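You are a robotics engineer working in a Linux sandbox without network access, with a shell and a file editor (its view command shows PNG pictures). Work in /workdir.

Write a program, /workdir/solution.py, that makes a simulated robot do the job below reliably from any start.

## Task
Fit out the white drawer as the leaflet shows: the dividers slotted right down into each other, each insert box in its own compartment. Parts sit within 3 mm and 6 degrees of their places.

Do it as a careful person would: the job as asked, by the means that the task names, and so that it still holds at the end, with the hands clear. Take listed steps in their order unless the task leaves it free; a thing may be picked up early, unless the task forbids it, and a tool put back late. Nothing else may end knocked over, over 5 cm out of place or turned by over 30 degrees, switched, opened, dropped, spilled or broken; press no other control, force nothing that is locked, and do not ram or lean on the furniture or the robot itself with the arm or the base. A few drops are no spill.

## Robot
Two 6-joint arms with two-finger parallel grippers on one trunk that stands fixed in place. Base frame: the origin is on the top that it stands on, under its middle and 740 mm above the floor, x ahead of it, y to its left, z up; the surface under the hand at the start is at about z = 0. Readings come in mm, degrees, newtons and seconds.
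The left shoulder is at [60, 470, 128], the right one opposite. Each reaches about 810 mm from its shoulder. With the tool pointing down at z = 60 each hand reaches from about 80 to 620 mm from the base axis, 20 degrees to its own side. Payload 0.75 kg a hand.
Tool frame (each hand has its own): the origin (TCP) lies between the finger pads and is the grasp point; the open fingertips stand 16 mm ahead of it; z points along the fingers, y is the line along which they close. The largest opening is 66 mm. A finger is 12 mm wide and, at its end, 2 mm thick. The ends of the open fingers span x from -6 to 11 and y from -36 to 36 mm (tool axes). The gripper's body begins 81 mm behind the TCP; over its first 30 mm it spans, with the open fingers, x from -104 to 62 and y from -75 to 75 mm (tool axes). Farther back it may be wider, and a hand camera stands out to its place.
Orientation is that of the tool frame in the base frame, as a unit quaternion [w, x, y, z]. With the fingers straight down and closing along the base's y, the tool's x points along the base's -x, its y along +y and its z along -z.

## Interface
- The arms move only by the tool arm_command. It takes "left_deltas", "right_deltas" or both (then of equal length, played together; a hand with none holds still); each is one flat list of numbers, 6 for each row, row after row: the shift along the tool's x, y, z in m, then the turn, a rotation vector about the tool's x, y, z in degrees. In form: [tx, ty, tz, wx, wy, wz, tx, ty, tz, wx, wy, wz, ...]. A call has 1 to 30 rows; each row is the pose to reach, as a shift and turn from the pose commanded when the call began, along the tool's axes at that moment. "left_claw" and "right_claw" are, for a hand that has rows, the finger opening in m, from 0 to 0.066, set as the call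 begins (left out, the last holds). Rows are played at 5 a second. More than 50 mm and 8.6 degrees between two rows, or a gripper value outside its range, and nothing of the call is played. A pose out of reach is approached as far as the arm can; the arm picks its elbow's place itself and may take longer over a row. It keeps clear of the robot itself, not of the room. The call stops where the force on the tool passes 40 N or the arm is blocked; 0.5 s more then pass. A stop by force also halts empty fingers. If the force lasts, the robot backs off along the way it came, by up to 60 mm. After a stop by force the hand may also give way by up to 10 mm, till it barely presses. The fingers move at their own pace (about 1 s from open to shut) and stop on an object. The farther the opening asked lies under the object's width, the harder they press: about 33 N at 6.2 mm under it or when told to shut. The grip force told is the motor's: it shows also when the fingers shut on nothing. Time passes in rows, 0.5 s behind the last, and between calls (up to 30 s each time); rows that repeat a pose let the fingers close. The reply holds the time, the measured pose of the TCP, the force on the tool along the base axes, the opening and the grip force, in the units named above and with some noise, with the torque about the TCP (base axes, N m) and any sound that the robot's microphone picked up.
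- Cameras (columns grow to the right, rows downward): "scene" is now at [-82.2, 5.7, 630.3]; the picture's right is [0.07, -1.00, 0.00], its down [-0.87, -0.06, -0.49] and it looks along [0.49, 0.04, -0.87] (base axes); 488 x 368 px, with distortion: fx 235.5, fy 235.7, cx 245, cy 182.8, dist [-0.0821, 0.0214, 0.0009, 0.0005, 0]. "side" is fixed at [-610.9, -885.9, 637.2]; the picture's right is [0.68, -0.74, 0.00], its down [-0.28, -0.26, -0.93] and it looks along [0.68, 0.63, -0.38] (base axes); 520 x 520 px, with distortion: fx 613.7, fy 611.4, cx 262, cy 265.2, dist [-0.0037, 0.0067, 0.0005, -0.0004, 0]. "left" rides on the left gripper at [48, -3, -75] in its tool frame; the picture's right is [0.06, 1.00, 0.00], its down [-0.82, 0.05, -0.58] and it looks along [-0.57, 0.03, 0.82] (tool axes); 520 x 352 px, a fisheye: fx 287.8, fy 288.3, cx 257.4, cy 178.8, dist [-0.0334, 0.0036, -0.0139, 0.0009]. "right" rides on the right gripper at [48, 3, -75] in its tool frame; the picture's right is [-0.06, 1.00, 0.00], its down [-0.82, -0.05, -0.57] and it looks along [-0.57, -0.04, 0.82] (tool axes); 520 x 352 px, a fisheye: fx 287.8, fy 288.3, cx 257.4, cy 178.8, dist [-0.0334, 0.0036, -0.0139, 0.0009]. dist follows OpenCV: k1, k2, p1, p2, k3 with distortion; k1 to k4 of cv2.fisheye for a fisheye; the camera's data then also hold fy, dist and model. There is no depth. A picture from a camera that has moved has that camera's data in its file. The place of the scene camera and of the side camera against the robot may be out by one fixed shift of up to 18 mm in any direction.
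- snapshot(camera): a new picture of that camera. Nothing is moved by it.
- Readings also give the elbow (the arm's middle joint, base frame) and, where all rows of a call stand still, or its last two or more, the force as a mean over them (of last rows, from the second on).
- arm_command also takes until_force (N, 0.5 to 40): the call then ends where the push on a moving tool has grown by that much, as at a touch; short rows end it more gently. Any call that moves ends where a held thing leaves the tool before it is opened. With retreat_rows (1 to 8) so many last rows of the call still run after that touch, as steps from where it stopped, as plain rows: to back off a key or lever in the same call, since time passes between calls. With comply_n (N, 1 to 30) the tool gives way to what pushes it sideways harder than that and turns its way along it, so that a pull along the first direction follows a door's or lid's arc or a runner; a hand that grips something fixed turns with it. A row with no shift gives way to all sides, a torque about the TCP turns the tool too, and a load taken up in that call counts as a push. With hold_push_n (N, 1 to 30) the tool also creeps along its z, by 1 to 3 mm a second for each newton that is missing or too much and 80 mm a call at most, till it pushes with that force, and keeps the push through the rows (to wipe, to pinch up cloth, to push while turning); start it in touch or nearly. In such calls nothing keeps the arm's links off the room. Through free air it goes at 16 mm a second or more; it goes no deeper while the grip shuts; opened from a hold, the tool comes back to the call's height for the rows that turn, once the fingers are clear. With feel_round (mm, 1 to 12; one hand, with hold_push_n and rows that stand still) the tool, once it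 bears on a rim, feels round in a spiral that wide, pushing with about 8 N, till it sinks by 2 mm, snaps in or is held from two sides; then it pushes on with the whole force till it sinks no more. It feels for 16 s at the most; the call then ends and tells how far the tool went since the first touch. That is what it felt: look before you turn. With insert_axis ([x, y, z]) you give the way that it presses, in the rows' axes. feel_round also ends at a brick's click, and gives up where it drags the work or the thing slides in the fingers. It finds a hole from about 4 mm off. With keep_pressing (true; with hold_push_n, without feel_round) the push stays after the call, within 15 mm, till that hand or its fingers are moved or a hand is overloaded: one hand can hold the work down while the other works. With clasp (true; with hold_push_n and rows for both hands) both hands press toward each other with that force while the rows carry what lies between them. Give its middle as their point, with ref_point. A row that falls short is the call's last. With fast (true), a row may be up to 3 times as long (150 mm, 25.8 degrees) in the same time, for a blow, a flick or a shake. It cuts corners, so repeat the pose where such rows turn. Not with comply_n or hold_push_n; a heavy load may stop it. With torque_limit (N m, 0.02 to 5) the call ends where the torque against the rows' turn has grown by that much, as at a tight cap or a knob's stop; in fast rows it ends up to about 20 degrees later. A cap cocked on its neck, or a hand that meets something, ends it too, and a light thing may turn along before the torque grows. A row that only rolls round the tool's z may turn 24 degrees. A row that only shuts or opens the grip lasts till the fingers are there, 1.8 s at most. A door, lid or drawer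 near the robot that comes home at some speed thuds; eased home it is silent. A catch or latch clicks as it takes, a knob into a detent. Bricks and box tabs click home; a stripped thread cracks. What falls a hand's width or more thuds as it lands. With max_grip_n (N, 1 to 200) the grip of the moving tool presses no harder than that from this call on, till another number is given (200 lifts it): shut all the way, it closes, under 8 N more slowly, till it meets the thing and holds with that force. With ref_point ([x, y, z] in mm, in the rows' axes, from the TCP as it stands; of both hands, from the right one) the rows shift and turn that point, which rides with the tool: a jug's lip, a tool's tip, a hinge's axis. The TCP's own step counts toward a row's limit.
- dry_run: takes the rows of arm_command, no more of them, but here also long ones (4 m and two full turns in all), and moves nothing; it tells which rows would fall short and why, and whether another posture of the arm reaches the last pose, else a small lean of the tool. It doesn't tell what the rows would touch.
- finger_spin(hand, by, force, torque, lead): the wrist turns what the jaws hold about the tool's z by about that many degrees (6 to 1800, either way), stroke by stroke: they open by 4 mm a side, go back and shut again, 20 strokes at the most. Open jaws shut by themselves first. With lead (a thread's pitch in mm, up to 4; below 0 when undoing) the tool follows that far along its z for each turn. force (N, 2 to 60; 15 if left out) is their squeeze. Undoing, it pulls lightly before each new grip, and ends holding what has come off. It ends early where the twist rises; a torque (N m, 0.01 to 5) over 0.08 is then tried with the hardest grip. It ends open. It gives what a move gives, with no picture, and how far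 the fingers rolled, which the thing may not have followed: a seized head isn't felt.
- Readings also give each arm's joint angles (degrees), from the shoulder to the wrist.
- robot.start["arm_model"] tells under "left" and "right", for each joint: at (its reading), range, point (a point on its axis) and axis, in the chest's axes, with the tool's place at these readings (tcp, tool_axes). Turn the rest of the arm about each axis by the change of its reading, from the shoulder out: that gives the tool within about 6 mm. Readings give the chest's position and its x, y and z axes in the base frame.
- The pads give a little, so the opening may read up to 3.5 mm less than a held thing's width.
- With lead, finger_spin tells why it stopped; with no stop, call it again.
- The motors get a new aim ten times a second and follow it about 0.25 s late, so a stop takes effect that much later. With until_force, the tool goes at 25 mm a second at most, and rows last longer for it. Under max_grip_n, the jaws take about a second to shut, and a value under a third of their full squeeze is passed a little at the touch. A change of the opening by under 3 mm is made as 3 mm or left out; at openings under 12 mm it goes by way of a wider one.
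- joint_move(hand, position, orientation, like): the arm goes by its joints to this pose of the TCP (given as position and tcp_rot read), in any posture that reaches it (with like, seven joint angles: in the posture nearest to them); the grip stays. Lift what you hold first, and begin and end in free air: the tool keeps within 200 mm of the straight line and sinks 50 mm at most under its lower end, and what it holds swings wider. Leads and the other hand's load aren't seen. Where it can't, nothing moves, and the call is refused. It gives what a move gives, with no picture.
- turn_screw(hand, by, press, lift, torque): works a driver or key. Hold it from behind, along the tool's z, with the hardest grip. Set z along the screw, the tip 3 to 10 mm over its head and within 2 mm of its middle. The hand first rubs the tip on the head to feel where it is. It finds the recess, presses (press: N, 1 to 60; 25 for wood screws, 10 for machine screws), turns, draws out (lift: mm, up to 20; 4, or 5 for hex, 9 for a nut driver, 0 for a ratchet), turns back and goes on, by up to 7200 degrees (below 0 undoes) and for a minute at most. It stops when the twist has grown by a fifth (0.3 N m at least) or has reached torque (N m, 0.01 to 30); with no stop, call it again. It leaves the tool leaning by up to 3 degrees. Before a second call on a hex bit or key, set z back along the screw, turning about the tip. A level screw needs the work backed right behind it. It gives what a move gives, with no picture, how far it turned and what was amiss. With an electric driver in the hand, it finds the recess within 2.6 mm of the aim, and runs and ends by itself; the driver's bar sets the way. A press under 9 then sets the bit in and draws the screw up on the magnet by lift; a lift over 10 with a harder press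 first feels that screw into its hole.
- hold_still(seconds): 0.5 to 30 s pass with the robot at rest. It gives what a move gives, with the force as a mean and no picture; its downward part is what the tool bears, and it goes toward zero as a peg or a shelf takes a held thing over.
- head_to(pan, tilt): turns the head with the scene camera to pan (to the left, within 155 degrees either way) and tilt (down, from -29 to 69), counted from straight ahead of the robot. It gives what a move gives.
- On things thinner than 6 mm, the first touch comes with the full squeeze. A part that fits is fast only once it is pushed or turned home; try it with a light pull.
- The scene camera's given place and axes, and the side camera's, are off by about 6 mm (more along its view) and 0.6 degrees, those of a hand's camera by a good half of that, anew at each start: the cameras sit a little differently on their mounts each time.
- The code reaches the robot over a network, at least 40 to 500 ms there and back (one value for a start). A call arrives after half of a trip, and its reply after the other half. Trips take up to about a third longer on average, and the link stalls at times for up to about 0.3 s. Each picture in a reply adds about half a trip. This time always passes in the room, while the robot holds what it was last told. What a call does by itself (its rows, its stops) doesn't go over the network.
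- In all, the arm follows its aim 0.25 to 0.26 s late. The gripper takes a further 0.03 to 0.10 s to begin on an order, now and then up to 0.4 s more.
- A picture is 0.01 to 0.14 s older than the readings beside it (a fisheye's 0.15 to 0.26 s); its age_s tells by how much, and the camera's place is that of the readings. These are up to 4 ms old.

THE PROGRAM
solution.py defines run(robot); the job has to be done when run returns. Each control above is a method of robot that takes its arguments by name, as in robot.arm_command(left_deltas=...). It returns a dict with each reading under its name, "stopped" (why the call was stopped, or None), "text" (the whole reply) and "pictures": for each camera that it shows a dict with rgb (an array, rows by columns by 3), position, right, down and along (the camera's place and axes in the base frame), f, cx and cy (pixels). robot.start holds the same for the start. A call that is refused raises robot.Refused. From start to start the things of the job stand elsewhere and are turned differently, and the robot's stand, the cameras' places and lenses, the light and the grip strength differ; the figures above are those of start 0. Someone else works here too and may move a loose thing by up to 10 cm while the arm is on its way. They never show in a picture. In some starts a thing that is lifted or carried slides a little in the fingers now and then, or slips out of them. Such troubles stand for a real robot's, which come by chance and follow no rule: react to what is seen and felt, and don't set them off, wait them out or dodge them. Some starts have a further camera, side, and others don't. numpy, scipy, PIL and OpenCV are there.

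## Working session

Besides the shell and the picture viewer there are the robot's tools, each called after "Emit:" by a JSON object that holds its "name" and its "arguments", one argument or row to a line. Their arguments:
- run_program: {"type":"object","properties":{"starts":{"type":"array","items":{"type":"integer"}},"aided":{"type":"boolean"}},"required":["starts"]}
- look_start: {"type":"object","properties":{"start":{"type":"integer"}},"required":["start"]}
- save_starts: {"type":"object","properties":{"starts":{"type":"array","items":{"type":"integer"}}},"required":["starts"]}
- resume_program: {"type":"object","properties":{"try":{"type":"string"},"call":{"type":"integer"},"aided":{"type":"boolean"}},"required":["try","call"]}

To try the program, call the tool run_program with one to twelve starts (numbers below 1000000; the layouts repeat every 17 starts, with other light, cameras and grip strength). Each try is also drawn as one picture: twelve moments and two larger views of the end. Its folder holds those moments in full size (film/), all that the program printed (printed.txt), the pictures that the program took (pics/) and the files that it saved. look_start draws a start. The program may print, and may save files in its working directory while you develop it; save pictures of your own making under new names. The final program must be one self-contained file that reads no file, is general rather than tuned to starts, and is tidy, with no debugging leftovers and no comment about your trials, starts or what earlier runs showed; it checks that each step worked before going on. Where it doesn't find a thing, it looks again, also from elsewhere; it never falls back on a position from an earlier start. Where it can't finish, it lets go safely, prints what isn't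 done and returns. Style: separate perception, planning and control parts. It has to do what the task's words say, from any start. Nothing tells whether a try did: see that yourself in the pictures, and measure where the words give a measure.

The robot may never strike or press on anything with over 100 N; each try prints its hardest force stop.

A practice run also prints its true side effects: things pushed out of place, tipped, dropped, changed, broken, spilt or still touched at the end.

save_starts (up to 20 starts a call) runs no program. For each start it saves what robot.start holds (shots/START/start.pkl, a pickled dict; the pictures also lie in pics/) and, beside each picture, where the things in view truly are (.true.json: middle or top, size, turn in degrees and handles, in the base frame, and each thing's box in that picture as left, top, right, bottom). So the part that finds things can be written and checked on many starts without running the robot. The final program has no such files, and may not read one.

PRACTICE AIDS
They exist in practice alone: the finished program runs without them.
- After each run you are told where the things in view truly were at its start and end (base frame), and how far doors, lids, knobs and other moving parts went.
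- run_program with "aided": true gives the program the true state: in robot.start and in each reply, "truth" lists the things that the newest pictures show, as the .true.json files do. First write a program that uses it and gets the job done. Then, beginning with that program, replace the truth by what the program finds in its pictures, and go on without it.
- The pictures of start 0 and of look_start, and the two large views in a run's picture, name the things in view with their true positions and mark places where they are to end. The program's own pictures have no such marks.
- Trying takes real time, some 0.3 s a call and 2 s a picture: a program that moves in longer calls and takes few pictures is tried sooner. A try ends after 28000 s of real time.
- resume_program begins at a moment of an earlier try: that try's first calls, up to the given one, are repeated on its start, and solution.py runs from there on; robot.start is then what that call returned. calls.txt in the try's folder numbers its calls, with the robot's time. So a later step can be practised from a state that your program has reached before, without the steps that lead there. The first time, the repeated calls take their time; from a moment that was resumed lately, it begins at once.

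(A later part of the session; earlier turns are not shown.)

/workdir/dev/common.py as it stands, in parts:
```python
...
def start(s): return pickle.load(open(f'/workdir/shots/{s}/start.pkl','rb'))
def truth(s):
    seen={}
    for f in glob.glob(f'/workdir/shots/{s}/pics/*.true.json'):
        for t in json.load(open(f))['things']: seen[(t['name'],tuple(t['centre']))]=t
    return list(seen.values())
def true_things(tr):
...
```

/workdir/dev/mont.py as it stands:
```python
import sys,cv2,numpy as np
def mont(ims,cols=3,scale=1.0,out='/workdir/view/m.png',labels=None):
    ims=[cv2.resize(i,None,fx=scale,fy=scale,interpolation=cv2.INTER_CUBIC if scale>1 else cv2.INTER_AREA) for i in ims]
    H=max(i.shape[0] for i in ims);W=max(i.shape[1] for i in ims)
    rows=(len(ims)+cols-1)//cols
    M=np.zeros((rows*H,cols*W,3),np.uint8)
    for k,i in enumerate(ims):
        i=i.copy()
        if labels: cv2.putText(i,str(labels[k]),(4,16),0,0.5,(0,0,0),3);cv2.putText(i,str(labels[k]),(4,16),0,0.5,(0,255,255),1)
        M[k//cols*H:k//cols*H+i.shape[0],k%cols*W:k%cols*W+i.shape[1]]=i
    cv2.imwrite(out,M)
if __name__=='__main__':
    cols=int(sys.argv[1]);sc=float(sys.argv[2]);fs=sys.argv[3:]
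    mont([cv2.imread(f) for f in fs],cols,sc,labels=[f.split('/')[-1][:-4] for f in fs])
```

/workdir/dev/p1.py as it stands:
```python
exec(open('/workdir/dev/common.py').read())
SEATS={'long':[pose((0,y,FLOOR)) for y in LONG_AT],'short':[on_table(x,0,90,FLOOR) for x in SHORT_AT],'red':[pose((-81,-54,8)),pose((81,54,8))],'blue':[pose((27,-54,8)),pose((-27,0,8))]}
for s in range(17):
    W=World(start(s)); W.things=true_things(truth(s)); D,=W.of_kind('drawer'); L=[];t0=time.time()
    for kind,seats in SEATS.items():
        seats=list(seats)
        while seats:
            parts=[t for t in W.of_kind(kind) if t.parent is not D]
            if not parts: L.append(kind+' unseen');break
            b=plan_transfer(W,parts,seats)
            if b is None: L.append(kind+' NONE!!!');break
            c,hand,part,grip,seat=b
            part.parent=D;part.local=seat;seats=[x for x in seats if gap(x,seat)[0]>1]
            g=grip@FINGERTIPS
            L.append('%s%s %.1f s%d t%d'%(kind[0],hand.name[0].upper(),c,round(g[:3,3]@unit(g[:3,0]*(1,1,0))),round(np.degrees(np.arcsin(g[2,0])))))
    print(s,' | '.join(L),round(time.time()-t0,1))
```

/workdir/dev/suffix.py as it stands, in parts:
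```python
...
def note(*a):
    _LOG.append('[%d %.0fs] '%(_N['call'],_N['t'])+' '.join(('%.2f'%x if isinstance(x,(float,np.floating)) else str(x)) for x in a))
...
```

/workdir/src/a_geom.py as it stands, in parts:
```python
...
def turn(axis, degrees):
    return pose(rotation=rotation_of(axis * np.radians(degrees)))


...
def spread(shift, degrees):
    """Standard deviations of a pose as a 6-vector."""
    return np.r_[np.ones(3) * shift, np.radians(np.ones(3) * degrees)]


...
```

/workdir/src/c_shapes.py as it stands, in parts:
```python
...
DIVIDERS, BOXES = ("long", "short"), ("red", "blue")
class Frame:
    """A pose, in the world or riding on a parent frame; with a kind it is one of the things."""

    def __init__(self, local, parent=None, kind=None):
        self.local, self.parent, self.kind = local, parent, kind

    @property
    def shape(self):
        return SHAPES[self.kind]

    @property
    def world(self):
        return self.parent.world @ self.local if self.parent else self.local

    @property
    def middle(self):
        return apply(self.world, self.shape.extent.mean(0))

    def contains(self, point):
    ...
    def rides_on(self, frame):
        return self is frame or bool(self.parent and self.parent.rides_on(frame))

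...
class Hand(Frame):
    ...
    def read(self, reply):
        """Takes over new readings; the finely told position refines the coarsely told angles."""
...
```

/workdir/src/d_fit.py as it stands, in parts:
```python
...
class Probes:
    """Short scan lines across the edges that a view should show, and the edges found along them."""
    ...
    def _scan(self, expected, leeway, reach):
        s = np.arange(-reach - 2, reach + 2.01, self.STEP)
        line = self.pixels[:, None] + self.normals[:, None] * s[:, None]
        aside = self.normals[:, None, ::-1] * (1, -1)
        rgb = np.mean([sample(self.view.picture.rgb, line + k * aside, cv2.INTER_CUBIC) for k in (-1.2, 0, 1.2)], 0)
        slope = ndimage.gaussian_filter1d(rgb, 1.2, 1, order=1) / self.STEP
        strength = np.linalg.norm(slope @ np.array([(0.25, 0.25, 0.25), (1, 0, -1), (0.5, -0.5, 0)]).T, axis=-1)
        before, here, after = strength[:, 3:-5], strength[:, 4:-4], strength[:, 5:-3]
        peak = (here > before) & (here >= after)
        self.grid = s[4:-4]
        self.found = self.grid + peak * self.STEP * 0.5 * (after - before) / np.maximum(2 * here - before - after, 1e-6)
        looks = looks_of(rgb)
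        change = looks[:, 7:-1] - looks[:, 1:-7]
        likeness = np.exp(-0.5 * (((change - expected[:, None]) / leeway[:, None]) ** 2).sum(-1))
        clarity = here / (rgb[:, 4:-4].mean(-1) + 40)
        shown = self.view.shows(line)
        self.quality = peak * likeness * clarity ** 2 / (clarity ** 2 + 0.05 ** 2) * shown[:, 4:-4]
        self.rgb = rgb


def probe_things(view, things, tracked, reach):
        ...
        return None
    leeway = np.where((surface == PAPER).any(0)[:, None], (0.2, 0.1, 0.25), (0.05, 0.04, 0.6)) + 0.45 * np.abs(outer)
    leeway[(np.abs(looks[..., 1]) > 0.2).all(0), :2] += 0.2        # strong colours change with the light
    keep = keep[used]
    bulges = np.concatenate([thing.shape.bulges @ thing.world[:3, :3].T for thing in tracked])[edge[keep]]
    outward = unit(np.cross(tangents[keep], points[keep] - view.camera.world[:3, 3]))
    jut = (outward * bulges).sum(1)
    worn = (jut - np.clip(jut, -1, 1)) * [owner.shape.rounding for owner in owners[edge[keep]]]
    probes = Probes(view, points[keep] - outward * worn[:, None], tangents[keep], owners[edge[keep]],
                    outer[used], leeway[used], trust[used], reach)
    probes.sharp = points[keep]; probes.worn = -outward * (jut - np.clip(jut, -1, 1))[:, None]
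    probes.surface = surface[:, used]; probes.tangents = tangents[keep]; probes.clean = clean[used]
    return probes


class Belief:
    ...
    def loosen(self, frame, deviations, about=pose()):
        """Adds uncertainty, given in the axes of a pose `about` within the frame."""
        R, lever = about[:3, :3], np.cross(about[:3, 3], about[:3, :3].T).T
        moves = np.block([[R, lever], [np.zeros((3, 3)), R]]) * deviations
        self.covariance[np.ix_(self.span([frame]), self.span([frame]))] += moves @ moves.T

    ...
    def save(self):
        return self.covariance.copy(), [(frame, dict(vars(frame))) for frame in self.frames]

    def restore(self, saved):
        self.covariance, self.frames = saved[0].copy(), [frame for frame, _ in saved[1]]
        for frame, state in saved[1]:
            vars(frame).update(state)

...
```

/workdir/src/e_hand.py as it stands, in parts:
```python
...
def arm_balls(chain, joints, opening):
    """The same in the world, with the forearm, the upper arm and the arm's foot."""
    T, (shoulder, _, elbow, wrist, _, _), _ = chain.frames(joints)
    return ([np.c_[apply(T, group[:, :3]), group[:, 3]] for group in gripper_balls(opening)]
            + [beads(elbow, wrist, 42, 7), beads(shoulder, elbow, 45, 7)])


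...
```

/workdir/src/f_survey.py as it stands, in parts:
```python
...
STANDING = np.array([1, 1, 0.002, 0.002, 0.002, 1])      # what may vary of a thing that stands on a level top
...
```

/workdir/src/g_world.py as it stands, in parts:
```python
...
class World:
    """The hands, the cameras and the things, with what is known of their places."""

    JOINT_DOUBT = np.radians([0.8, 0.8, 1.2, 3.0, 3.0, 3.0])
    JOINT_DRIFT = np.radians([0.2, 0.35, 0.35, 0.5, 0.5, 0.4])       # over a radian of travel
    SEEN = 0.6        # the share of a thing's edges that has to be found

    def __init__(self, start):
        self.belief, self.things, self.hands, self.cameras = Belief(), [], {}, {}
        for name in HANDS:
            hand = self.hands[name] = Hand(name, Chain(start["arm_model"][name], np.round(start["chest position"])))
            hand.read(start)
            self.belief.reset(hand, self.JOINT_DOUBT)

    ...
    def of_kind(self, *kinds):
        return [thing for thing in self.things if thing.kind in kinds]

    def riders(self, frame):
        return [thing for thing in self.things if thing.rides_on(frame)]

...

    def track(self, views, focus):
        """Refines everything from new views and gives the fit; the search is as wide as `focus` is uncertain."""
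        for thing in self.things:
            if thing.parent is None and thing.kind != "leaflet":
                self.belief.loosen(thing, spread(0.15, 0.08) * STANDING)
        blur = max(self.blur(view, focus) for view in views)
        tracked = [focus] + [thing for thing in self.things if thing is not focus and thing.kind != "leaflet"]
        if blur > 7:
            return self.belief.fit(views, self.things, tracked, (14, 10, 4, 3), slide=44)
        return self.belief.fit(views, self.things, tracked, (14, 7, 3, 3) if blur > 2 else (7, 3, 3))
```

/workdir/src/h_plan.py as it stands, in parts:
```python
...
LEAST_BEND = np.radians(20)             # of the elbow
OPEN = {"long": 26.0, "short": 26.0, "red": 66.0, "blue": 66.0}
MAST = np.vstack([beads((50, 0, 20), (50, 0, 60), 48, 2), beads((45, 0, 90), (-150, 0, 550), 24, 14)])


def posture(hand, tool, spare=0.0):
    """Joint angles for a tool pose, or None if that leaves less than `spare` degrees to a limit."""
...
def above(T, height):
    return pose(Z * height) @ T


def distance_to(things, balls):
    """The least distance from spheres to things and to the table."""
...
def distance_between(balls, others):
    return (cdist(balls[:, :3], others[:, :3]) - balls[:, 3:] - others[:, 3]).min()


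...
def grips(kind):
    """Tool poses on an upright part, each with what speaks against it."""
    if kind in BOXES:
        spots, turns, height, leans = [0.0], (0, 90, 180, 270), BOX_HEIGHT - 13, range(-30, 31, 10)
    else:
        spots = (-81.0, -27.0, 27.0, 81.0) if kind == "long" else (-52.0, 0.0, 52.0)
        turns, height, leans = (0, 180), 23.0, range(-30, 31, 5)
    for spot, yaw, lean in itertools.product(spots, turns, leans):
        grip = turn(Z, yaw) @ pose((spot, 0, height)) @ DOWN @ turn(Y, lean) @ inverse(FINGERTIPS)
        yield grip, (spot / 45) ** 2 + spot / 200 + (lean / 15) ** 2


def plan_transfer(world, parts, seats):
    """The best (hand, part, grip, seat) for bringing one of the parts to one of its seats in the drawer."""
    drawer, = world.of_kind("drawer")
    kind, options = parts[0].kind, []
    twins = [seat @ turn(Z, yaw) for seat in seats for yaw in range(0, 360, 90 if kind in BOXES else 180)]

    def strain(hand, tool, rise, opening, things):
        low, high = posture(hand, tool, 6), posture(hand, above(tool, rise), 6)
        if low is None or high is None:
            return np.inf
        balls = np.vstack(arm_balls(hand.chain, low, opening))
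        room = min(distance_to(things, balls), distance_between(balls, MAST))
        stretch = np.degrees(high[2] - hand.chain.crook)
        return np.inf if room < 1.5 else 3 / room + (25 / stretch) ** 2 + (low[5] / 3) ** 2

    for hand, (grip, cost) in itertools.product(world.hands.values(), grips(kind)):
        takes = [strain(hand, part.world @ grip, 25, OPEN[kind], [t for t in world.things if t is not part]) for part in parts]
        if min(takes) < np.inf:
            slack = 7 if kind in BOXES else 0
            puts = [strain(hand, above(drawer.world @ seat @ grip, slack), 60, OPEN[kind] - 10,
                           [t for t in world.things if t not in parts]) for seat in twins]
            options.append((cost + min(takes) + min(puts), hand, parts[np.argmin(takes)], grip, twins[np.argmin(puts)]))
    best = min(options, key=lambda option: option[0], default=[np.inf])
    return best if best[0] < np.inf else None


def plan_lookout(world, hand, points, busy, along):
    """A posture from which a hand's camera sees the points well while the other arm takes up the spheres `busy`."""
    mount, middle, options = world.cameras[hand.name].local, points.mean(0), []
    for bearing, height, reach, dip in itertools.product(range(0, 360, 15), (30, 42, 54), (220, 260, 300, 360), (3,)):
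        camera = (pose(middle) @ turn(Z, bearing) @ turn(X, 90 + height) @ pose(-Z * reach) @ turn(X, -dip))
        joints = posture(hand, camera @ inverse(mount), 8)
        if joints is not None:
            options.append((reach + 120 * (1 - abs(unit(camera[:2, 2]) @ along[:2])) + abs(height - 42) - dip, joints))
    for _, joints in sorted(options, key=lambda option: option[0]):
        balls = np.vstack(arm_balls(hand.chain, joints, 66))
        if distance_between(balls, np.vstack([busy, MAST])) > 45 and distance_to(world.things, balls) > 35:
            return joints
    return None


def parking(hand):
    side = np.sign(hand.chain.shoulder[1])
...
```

View /workdir/view/m.png

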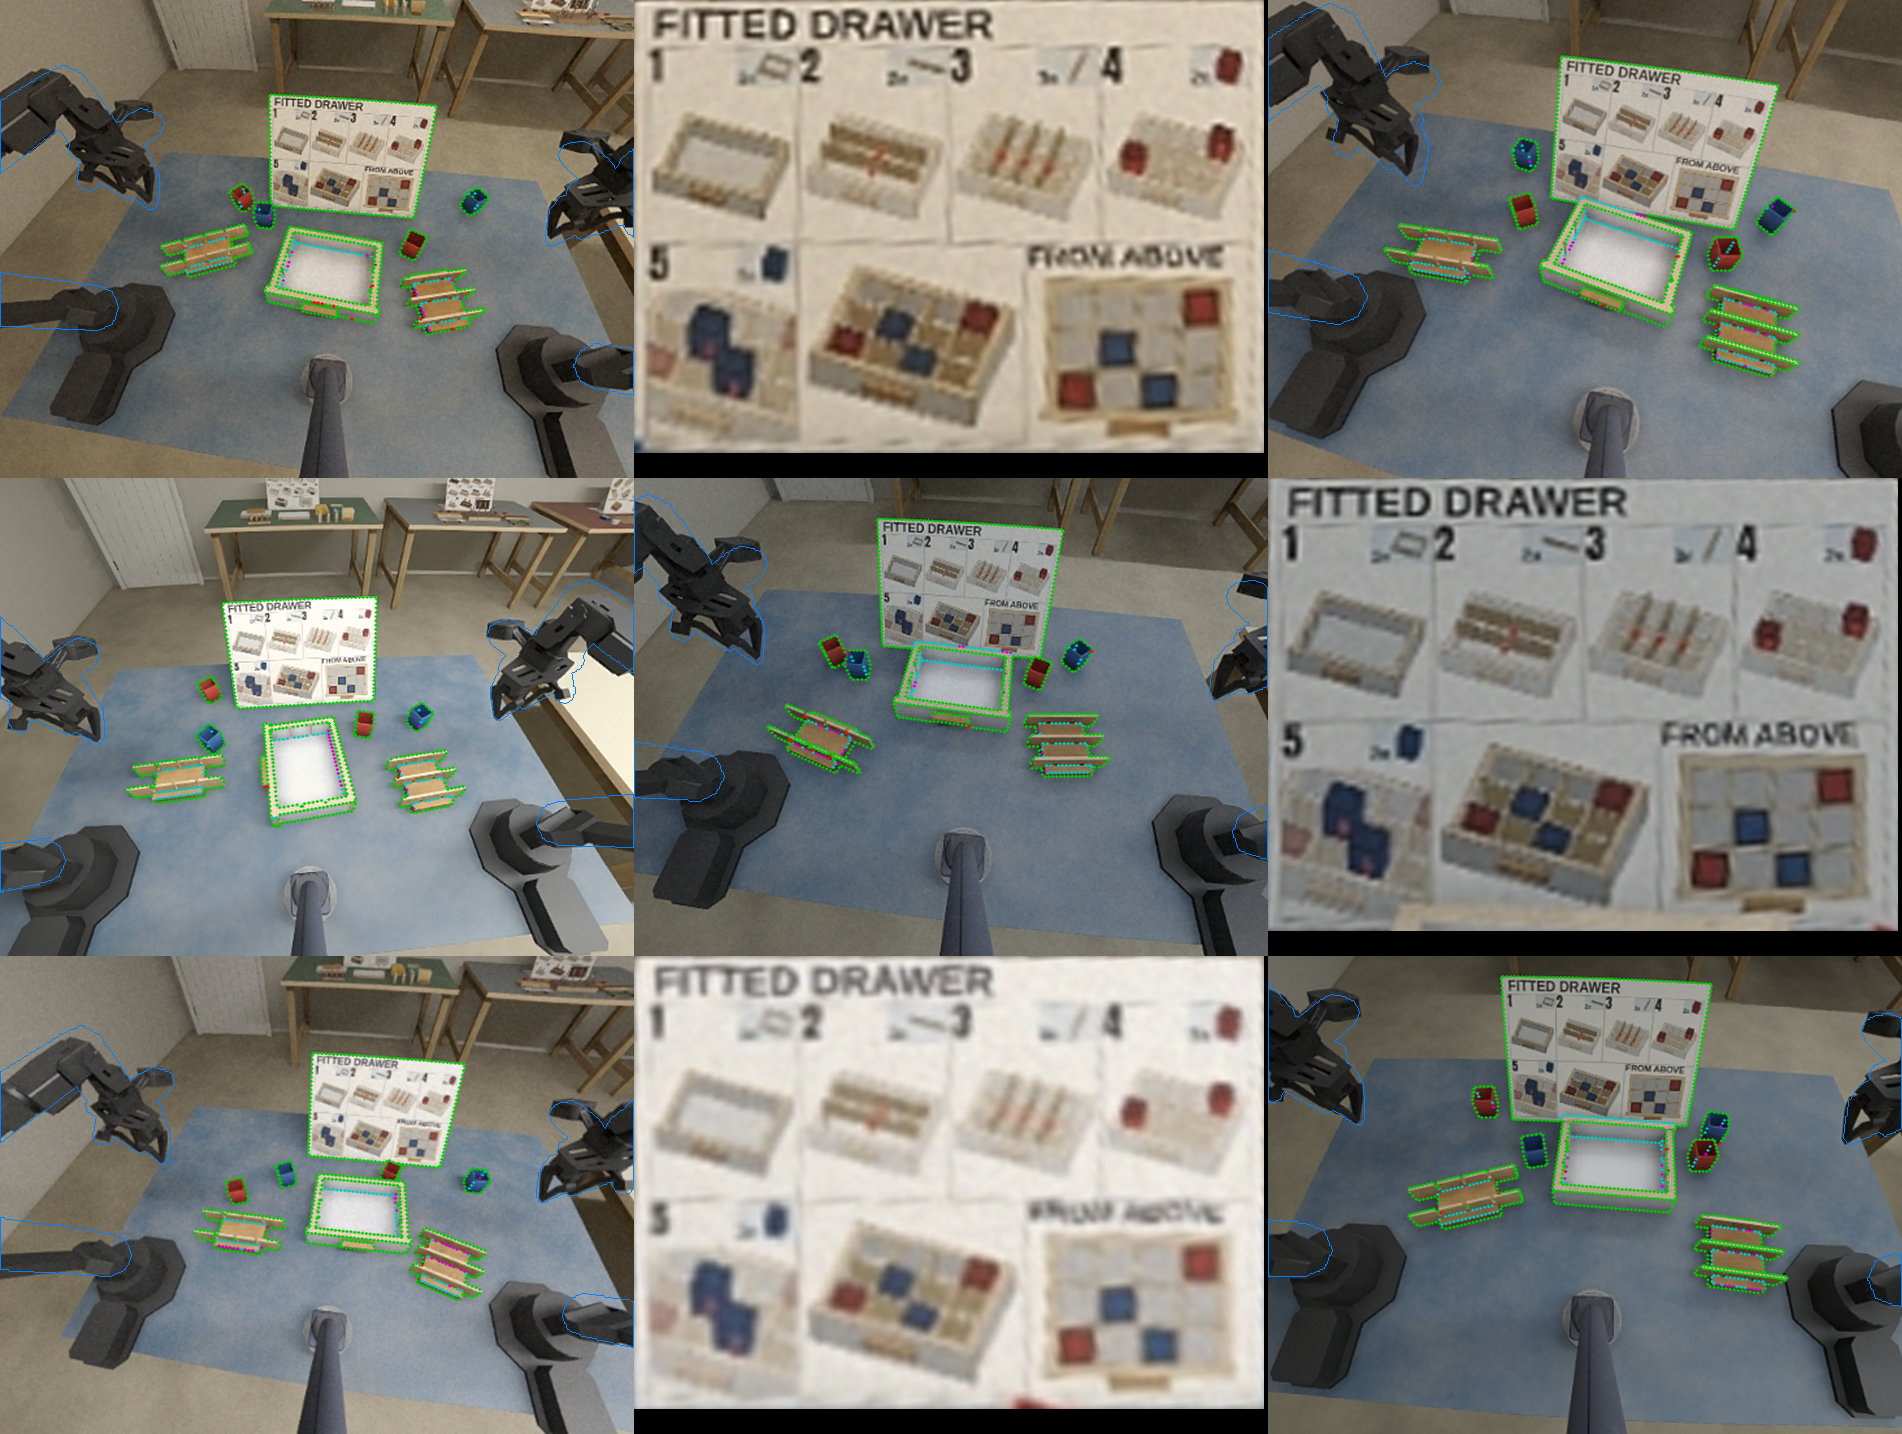

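```bash
cd /workdir && grep -h LOOK runs/008_start11/log.txt | head -24 | cut -c1-210; grep -h LOOK runs/008_start*/log.txt | awk '{print $9, $11}' | sort -n | awk 'NR<6||NR%15==0'; grep -v "LOOK\|inch" runs/008_start11/log.txt | cut -c1-200 | tail -12
cat > dev/p2.py <<'E'
exec(open('/workdir/dev/common.py').read())
s=1
W=World(start(s)); W.things=true_things(truth(s)); h=W.hands['left']
print(h.chain.upper,h.chain.fore,h.chain.hand,np.degrees(h.chain.crook))
for part in W.of_kind('blue'):
  if part.world[1,3]>0:
    for g,c in grips('blue'):
        q=posture(h,part.world@g,6)
        if q is not None:
            b=np.vstack(arm_balls(h.chain,q,66)); print(round(c,1),np.degrees(q).round(),[(t.kind,round(distance_to([t],b))) for t in W.things if t is not part and distance_to([t],b)<20])
E
python dev/p2.py
```

```text
[9 30s] LOOK 0 long blur 27.4 sup 0.89 all 0.88 l[-1.02  0.78 -0.98 -0.97 -0.78 -0.51] f [ 0.33 -0.28 -0.   -0.16  0.    0.01]
[11 32s] LOOK 1 long blur 1.8 sup 0.87 all 0.87 l[ 0.19 -0.01  0.3   0.17  0.01  0.05] f [-0.36  0.12 -0.01  0.13 -0.   -0.01]
[13 34s] LOOK 2 long blur 0.5 sup 0.91 all 0.91 l[-0.59  1.78 -0.29 -0.07 -0.03  0.05] f [ 0.01 -0.36 -0.01 -0.42  0.01  0.05]
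[15 37s] LOOK 3 long blur 1.5 sup 0.80 all 0.88 l[-0.18 -0.07  0.29  0.06  0.03  0.  ] f [ 0.07  0.08 -0.    0.09  0.01  0.03]
[17 39s] LOOK 4 long blur 0.4 sup 0.82 all 0.87 l[-0.89  0.59 -0.22 -0.06 -0.03 -0.02] f [-0.02  0.05 -0.03  0.11  0.02 -0.02]
[19 41s] LOOK 5 long blur 0.4 sup 0.81 all 0.87 l[ 0.07 -0.06 -0.02 -0.02  0.01  0.01] f [-0.   -0.01 -0.01 -0.02  0.01  0.01]
[23 49s] LOOK 6 long blur 4.7 sup 0.83 all 0.87 l[ 0.06  1.51  0.11 -0.04  0.13  0.04] f [-2.6   0.67 -0.87  0.84  1.94 -0.2 ]
[25 54s] LOOK 7 drawer blur 6.0 sup 0.98 all 0.92 l[-2.2  -3.63 -1.43  0.42 -0.37 -0.47] f [ 0.11  0.21 -0.    0.    0.    0.34]
[27 60s] LOOK 8 drawer blur 25.0 sup 0.99 all 0.97 r[-2.36 -4.4  -3.84  2.19 -2.43  1.82] f [-2.87  3.42  0.   -0.   -0.    0.3 ]
[29 60s] LOOK 9 long blur 6.7 sup 0.91 all 0.97 l[-0.39  0.32  0.28 -0.17  0.01  0.14] r[ 0.16 -0.02 -0.06 -0.02 -0.02  0.  ] f [ 0.55  0.13  0.5   0.15 -0.14  0.05]
[34 68s] LOOK 10 long blur 2.3 sup 0.86 all 0.94 l[ 1.09 -0.84 -0.66  0.07 -0.19  0.19] r[-0.72  0.19  0.31 -0.03  0.   -0.07] f [-0.16 -0.11  0.02 -0.02  0.11  0.1 ]
[37 74s] LOOK 11 long blur 6.7 sup 0.89 all 0.95 l[ 0.4  -0.21  0.94  0.05  0.12 -0.18] r[-0.08  0.    0.05 -0.    0.   -0.01] f [ 0.46  0.03 -0.1  -0.01 -0.55  0.02]
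[40 78s] LOOK 12 long blur 6.7 sup 0.90 all 0.96 l[-0.26  0.09 -0.16 -0.1   0.02 -0.03] r[-0.09  0.    0.07 -0.   -0.    0.  ] f [ 0.01  0.04  0.05  0.02 -0.03 -0.02]
[45 84s] LOOK 13 long blur 0.6 sup 0.89 all 0.95 l[ 0.19 -0.15  0.13  0.04  0.04  0.01] r[-0.    0.01  0.04 -0.01 -0.01  0.01] f [ 0.12 -0.   -0.01  0.03 -0.03  0.  ]
[48 91s] LOOK 14 long blur 6.7 sup 0.91 all 0.96 l[-0.33  0.01 -0.04  0.04 -0.03  0.03] r[-0.06  0.   -0.03 -0.   -0.   -0.01] f [-0.01 -0.13  0.05 -0.07 -0.05  0.02]
[51 95s] LOOK 15 long blur 6.7 sup 0.93 all 0.97 l[ 0.59  0.08 -0.14 -0.01  0.06 -0.05] r[ 0.09 -0.01  0.02 -0.01 -0.    0.01] f [-0.25  0.06  0.24 -0.07  0.76 -0.02]
[56 102s] LOOK 16 long blur 2.0 sup 0.85 all 0.94 l[-0.27 -0.22 -0.6  -0.07 -0.11  0.18] r[-0.17 -0.01  0.03  0.01  0.01 -0.01] f [-0.33  0.    0.12  0.01  0.29 -0.17]
[61 108s] LOOK 17 long blur 0.6 sup 0.90 all 0.96 l[-0.06  0.14 -0.03 -0.   -0.06 -0.06] r[-0.08  0.02 -0.01 -0.   -0.   -0.01] f [-0.12  0.05 -0.06  0.09  0.02  0.03]
[66 114s] LOOK 18 long blur 0.6 sup 0.87 all 0.95 l[ 0.13 -0.13 -0.1   0.03  0.01  0.02] r[ 0.01 -0.01  0.01  0.    0.    0.  ] f [-0.18 -0.07 -0.04 -0.04  0.03  0.05]
[69 120s] LOOK 19 long blur 6.7 sup 0.91 all 0.97 l[ 0.31  0.2   0.94  0.02  0.05 -0.12] r[ 0.03 -0.   -0.06  0.    0.01  0.  ] f [ 0.1   0.08  0.29 -0.02  0.55 -0.06]
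[72 123s] LOOK 20 long blur 6.7 sup 0.93 all 0.97 l[-0.34 -0.09 -0.2  -0.07  0.01 -0.07] r[-0.11  0.03  0.14 -0.01 -0.01  0.01] f [ 0.05  0.05  0.17  0.04 -0.05  0.  ]
[77 130s] LOOK 21 long blur 0.7 sup 0.91 all 0.97 l[ 0.4  -0.15  0.09  0.04  0.02  0.01] r[-0.05  0.01  0.02 -0.   -0.    0.01] f [ 0.16 -0.01 -0.01  0.03 -0.1   0.05]
[80 132s] LOOK 22 long blur 0.6 sup 0.89 all 0.96 l[ 0.08  0.02 -0.13 -0.01 -0.01  0.01] r[ 0.    0.01  0.04 -0.   -0.    0.  ] f [ 0.05 -0.    0.01  0.02  0.02  0.02]
[83 140s] LOOK 23 long blur 6.7 sup 0.89 all 0.96 l[-0.22 -0.04  0.11  0.02  0.02  0.08] r[-0.05 -0.02 -0.03  0.01  0.01 -0.01] f [-0.32 -0.06  0.07 -0.09  0.25 -0.07]
0.29 0.55
0.78 0.84
0.80 0.88
0.81 0.87
0.82 0.87
0.87 0.87
0.89 0.96
0.91 0.91
0.93 0.96
0.94 0.96
0.95 0.97
0.96 0.98
0.99 0.99
[108 176s] wiggle
[108 176s] MISS 44 [45.48 50.21] [-1.06 -0.36  3.85  0.09  1.24  0.27] F [ 2.49 -3.68  1.31] grip [-2.88  0.6   2.44  0.78  2.58 -0.06]
[126 199s] lined up 2 2 [ 0.02  0.01  1.44 -0.16  0.89  0.04] 1.23
[129 205s] lean
[129 205s] MISS 43 [40.81 41.35] [ 0.34  0.69 -1.92 -0.09 -0.14  0.04] F [-2.74  3.44 -0.69] grip [-3.19  0.73  2.3   0.82  2.51 -0.13]
[147 226s] lined up 2 2 [-0.06  0.65 -1.89 -0.46  0.73  0.  ] 1.68
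[150 234s] wiggle
[150 234s] MISS 44 [39.86 45.02] [-0.05  0.22 -1.56 -0.37 -1.35 -0.08] F [ 2.76 -3.82 -0.22] grip [-2.22  0.49  1.48  0.87  0.74  0.02]
[153 237s] MISS 25 [25.27 25.99] [-0.69  0.11  0.63 -0.36  0.18 -0.2 ] F [-0.46  0.15  1.1 ] grip [-2.4   0.5   1.5   0.84  0.91 -0.01]
[156 242s] MISS -5 [0.54 0.71] [-0.6  -0.16  5.63 -0.5   0.03 -0.16] F [-1.47  1.    7.47] grip [-2.14  0.44  1.54  0.79  0.64 -0.15]
[160 249s] MISS 0 [0.14 0.79] [-0.78  0.24  0.47  0.83  0.15 -0.12] F [ 0.44 -0.34 -1.6 ] grip [  23.98   27.24   31.03    0.2  -179.86    1.3 ]
[160 249s] END real 251.84
305.86482308366226 300.0418137526835 199.75720262358502 11.215451875007014
1.8 [  41.   47.   50.   14.   97. -135.] []
0.4 [  44.   40.   62.    7.   85. -133.] []
0.0 [  47.   34.   71.    0.   75. -129.] []
0.4 [  51.   30.   79.   -9.   65. -122.] []
1.8 [  54.   27.   86.  -20.   57. -112.] []
4.0 [ 58.  26.  92. -34.  52. -99.] []
4.0 [ 38.  23.  96.  32.  45. -68.] []
1.8 [ 41.  26.  88.  18.  53. -54.] []
0.4 [ 44.  30.  79.   7.  64. -45.] []
0.0 [ 47.  35.  69.   0.  76. -39.] []
0.4 [ 50.  43.  57.  -6.  89. -36.] []
1.8 [ 52.  52.  41. -11. 103. -35.] []
4.0 [ 57.  26.  91. -33.  53.  80.] []
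1.8 [ 54.  28.  85. -20.  58.  67.] []
0.4 [50. 31. 78. -9. 66. 57.] []
0.0 [46. 35. 69. -0. 75. 50.] []
0.4 [43. 41. 59.  7. 86. 46.] []
1.8 [41. 48. 48. 14. 98. 45.] [('leaflet', 19)]
1.8 [ 51.  50.  45. -11. 102. 145.] []
0.4 [ 49.  41.  60.  -6.  88. 144.] []
0.0 [ 47.  34.  71.  -0.  75. 141.] []
0.4 [ 44.  29.  81.   8.  63. 135.] []
1.8 [ 41.  25.  90.  18.  52. 125.] []
4.0 [ 37.  22.  98.  33.  44. 111.] []
```

```bash
cd /workdir && grep -B3 -A3 "sup 0.29" runs/008_start*/log.txt | cut -c1-250
```

```text
runs/008_start0/log.txt-[11 29s] LOOK 1 long blur 1.9 sup 0.92 all 0.93 l[-2.64  1.43  1.79  0.17  0.02  0.17] f [ 0.18 -0.05  0.01 -0.2   0.02 -0.  ]
runs/008_start0/log.txt-[13 31s] LOOK 2 long blur 1.4 sup 0.90 all 0.92 l[-0.43  0.98  0.35 -0.03 -0.13 -0.02] f [ 0.15 -0.08  0.01 -0.23  0.    0.04]
runs/008_start0/log.txt-[17 38s] LOOK 3 long blur 4.6 sup 0.78 all 0.84 l[-0.78  0.48 -1.28 -0.06 -0.1   0.09] f [ 0.71  0.19  0.61 -0.16 -0.46 -0.03]
runs/008_start0/log.txt:[19 42s] LOOK 4 drawer blur 5.8 sup 0.29 all 0.55 l[-3.1  -3.56  6.    0.61  0.42  0.95] f [ 0.45  0.44  0.    0.   -0.   -0.45]
runs/008_start0/log.txt-[21 47s] LOOK 5 drawer blur 22.8 sup 0.96 all 0.84 r[-7.08  1.31  1.84  1.62  0.41  0.61] f [ 4.62  2.97 -0.   -0.    0.    0.68]
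runs/008_start0/log.txt-[23 47s] LOOK 6 long blur 6.5 sup 0.95 all 0.95 l[ 0.98 -7.63 -1.89  1.53 -0.02 -0.64] r[ 0.72  0.67 -0.25  0.05  0.02 -0.02] f [-0.24 -0.03 -0.24  0.12  0.1   0.03]
runs/008_start0/log.txt-[24 51s]    inch [ 0.5   0.23 -2.06  0.03 -0.4  -0.42] 2.33
```

```bash
cd /workdir && python - <<'E'
import re
p='src/d_fit.py'; s=open(p).read()
s=s.replace("""        self.grid = s[4:-4]
        self.found = self.grid + peak""","""        self.found = s[4:-4] + peak""").replace("        self.rgb = rgb\n","")
s=s.replace("""    probes = Probes(view, points[keep] - outward * worn[:, None], tangents[keep], owners[edge[keep]],
                    outer[used], leeway[used], trust[used], reach)
    probes.sharp = points[keep]; probes.worn = -outward * (jut - np.clip(jut, -1, 1))[:, None]
    probes.surface = surface[:, used]; probes.tangents = tangents[keep]; probes.clean = clean[used]
    return probes
""","""    return Probes(view, points[keep] - outward * worn[:, None], tangents[keep], owners[edge[keep]],
                  outer[used], leeway[used], trust[used], reach)
""")
open(p,'w').write(s)

p='src/g_world.py'; s=open(p).read()
s=s[:s.index("    def track(self")]+'''    def track(self, views, focus):
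        """Refines everything from new views, searching ever more widely for `focus`. Tells whether it is there."""
        standing = [thing for thing in self.things if thing.parent is None and thing.kind != "leaflet"]
        tracked = [focus] + [thing for thing in self.things if thing is not focus and thing.kind != "leaflet"]
        start, results = self.belief.save(), []
        for surprise in (0, 1, 3):
            self.belief.restore(start)
            for thing in standing:
                self.belief.loosen(thing, spread(0.15, 0.08) * STANDING * (1 + 12 * surprise * focus.rides_on(thing)))
            for hand in self.hands.values():
                self.belief.loosen(hand, self.JOINT_DRIFT * min(surprise, 2))
            blur = max(self.blur(view, focus) for view in views)
            if blur > 7 or surprise:
                fit = self.belief.fit(views, self.things, tracked, (14, 10, 4, 3), slide=44 + 8 * surprise)
            else:
                fit = self.belief.fit(views, self.things, tracked, (14, 7, 3, 3) if blur > 2 else (7, 3, 3))
            results.append((fit.support(focus) + fit.support() - 0.04 * surprise, fit.support(focus), self.belief.save()))
            note_fit(fit, focus, blur)
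            if min(fit.support(focus), fit.support()) > self.CLEARLY_SEEN:
                break
        _, support, best = max(results, key=lambda result: result[0])
        self.belief.restore(best if support > self.SEEN else start)
        return support > self.SEEN
'''
s=s.replace("    SEEN = 0.6        # the share of a thing's edges that has to be found","    SEEN, CLEARLY_SEEN = 0.55, 0.75       # shares of a thing's edges that have to be found")
open(p,'w').write(s)

p='src/h_plan.py'; s=open(p).read()
a=s.index("def plan_transfer"); b=s.index("def plan_lookout")
s=s[:a]+'''def strain(hand, tool, rise, opening, things):
    """What speaks against working at a tool pose and rising from it; infinite if it can't be done."""
    low, high = posture(hand, tool, 5), posture(hand, above(tool, rise), 5)
    if low is None or high is None:
        return np.inf
    balls = np.vstack(arm_balls(hand.chain, low, opening))
    room = min(distance_to(things, balls), distance_between(balls, MAST))
    stretch = np.degrees(high[2] - hand.chain.crook)
    return np.inf if room < 1.5 else 3 / room + (25 / stretch) ** 2 + (low[5] / 3) ** 2


def twins(kind, place):
    """The poses in which a part looks the same."""
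    return [place @ turn(Z, yaw) for yaw in range(0, 360, 90 if kind in BOXES else 180)]


def plan_transfer(world, parts, seats):
    """The easiest (hand, part, grip, seat) of the best way to share the parts out among the seats, or None."""
    kind, best = parts[0].kind, {}
    for hand, (grip, cost) in itertools.product(world.hands.values(), grips(kind)):
        takes = [strain(hand, part.world @ grip, 25, OPEN[kind], [t for t in world.things if t is not part])
                 for part in parts]
        for j, seat in enumerate(seats if min(takes) < np.inf else ()):
            for twin in twins(kind, seat):
                tool = above(world.drawer.world @ twin @ grip, 7 if kind in BOXES else 0)
                put = strain(hand, tool, 60, LET_GO[kind], [t for t in world.things if t not in parts])
                for i, take in enumerate(takes):
                    if cost + take + put < best.get((i, j), [np.inf])[0]:
                        best[i, j] = cost + take + put, hand, parts[i], grip, twin
    pairings = [[best[pair] for pair in enumerate(order) if pair in best]
                for order in itertools.permutations(range(max(len(parts), len(seats))))]
    transfers = min(pairings, key=lambda pairing: (-len(pairing), sum(transfer[0] for transfer in pairing)))
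    return min(transfers, key=lambda transfer: transfer[0])[1:] if transfers else None


'''+s[b:]
s=s.replace('''"red": 66.0, "blue": 66.0}
''','''"red": 66.0, "blue": 66.0}
LET_GO = {"long": 18.0, "short": 18.0, "red": 58.0, "blue": 58.0}
''').replace("BOX_HEIGHT - 13","BOX_HEIGHT - 12")
open(p,'w').write(s)
p='src/g_world.py'; s=open(p).read()
s=s.replace('''    def riders(self''','''    @property
    def drawer(self):
        return self.of_kind("drawer")[0]

    def riders(self''')
open(p,'w').write(s)
p='dev/p1.py'; s=open(p).read()
s=s.replace("c,hand,part,grip,seat=b","hand,part,grip,seat=b;c=0")
open(p,'w').write(s)
p='dev/common.py'; s=open(p).read()
s+="\ndef note(*a): pass\ndef note_fit(*a): pass\n"
open(p,'w').write(s)
E
python dev/p1.py | sed 's/ 0.0 / /g'
```

```text
0 lL s27 t0 | lL s27 t0 | sR s0 t0 | sR s0 t0 | sR s52 t-5 | rR s0 t0 | rL s0 t0 | bL s0 t0 | bR s0 t0 3.3
1 lL s27 t-10 | lL s27 t-15 | sR s0 t0 | sR s0 t0 | sR s0 t0 | rR s0 t0 | rL s0 t0 | bR s0 t0 | bL s0 t-20 2.3
2 lL s27 t0 | lL s27 t0 | sR s0 t0 | sR s0 t-10 | sL s52 t-20 | rL s0 t0 | rR s0 t0 | bL s0 t0 | bR s0 t0 2.9
3 lL s27 t0 | lL s27 t0 | sR s0 t0 | sR s0 t-5 | sL s52 t-20 | rL s0 t0 | rR s0 t0 | bL s0 t0 | bR s0 t0 2.4
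4 lL s27 t0 | lL s27 t0 | sR s0 t-5 | sL s52 t-15 | sL s52 t-20 | rL s0 t0 | rR s0 t-10 | bL s0 t0 | bR s0 t-20 2.2
5 lL s27 t0 | lL s27 t0 | sR s0 t0 | sR s0 t0 | sR s52 t-5 | rL s0 t0 | rR s0 t0 | bR s0 t0 | bL s0 t0 2.7
6 lL s27 t0 | lL s27 t0 | sR s0 t0 | sR s0 t0 | sR s0 t0 | rR s0 t0 | rL s0 t0 | bL s0 t0 | bR s0 t0 2.4
7 lL s27 t0 | lL s27 t0 | sR s0 t0 | sR s0 t0 | sR s0 t-10 | rR s0 t0 | rL s0 t0 | bR s0 t0 | bL s0 t0 2.1
8 lL s27 t0 | lL s27 t0 | sR s0 t0 | sR s0 t0 | sR s0 t-5 | rR s0 t0 | rL s0 t0 | bL s0 t0 | bR s0 t0 2.3
9 lL s27 t0 | lL s27 t0 | sR s0 t-5 | sL s52 t-20 | sL s52 t-25 | rL s0 t0 | rR s0 t-10 | bL s0 t0 | bR s0 t-10 2.1
10 lL s27 t0 | lL s27 t-5 | sR s0 t0 | sR s0 t0 | sR s0 t0 | rR s0 t0 | rL s0 t0 | bR s0 t0 | bL s0 t-10 2.6
11 lL s27 t0 | lL s27 t0 | sR s0 t-5 | sR s52 t-15 | short NONE!!! | rL s0 t0 | rR s0 t-10 | bL s0 t0 | bR s0 t-10 1.9
12 lL s27 t0 | lL s27 t0 | sR s0 t0 | sR s0 t0 | sR s52 t-5 | rL s0 t0 | rR s0 t0 | bR s0 t0 | bL s0 t0 2.4
13 lL s27 t0 | lL s27 t-5 | sR s0 t0 | sR s0 t0 | sR s0 t0 | rL s0 t0 | rR s0 t0 | bR s0 t0 | bL s0 t-10 2.6
14 lL s27 t0 | lL s27 t0 | sR s0 t0 | sR s0 t0 | sR s0 t0 | rR s0 t0 | rL s0 t0 | bR s0 t0 | bL s0 t0 2.7
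15 lL s27 t0 | lL s27 t-5 | sR s0 t0 | sR s0 t0 | sR s0 t-5 | rR s0 t0 | rL s0 t0 | bR s0 t0 | bL s0 t10 2.2
16 lL s27 t0 | lL s27 t0 | sR s0 t0 | sR s0 t0 | sR s0 t-5 | rR s0 t0 | rL s0 t0 | bR s0 t0 | bL s0 t0 2.2
```

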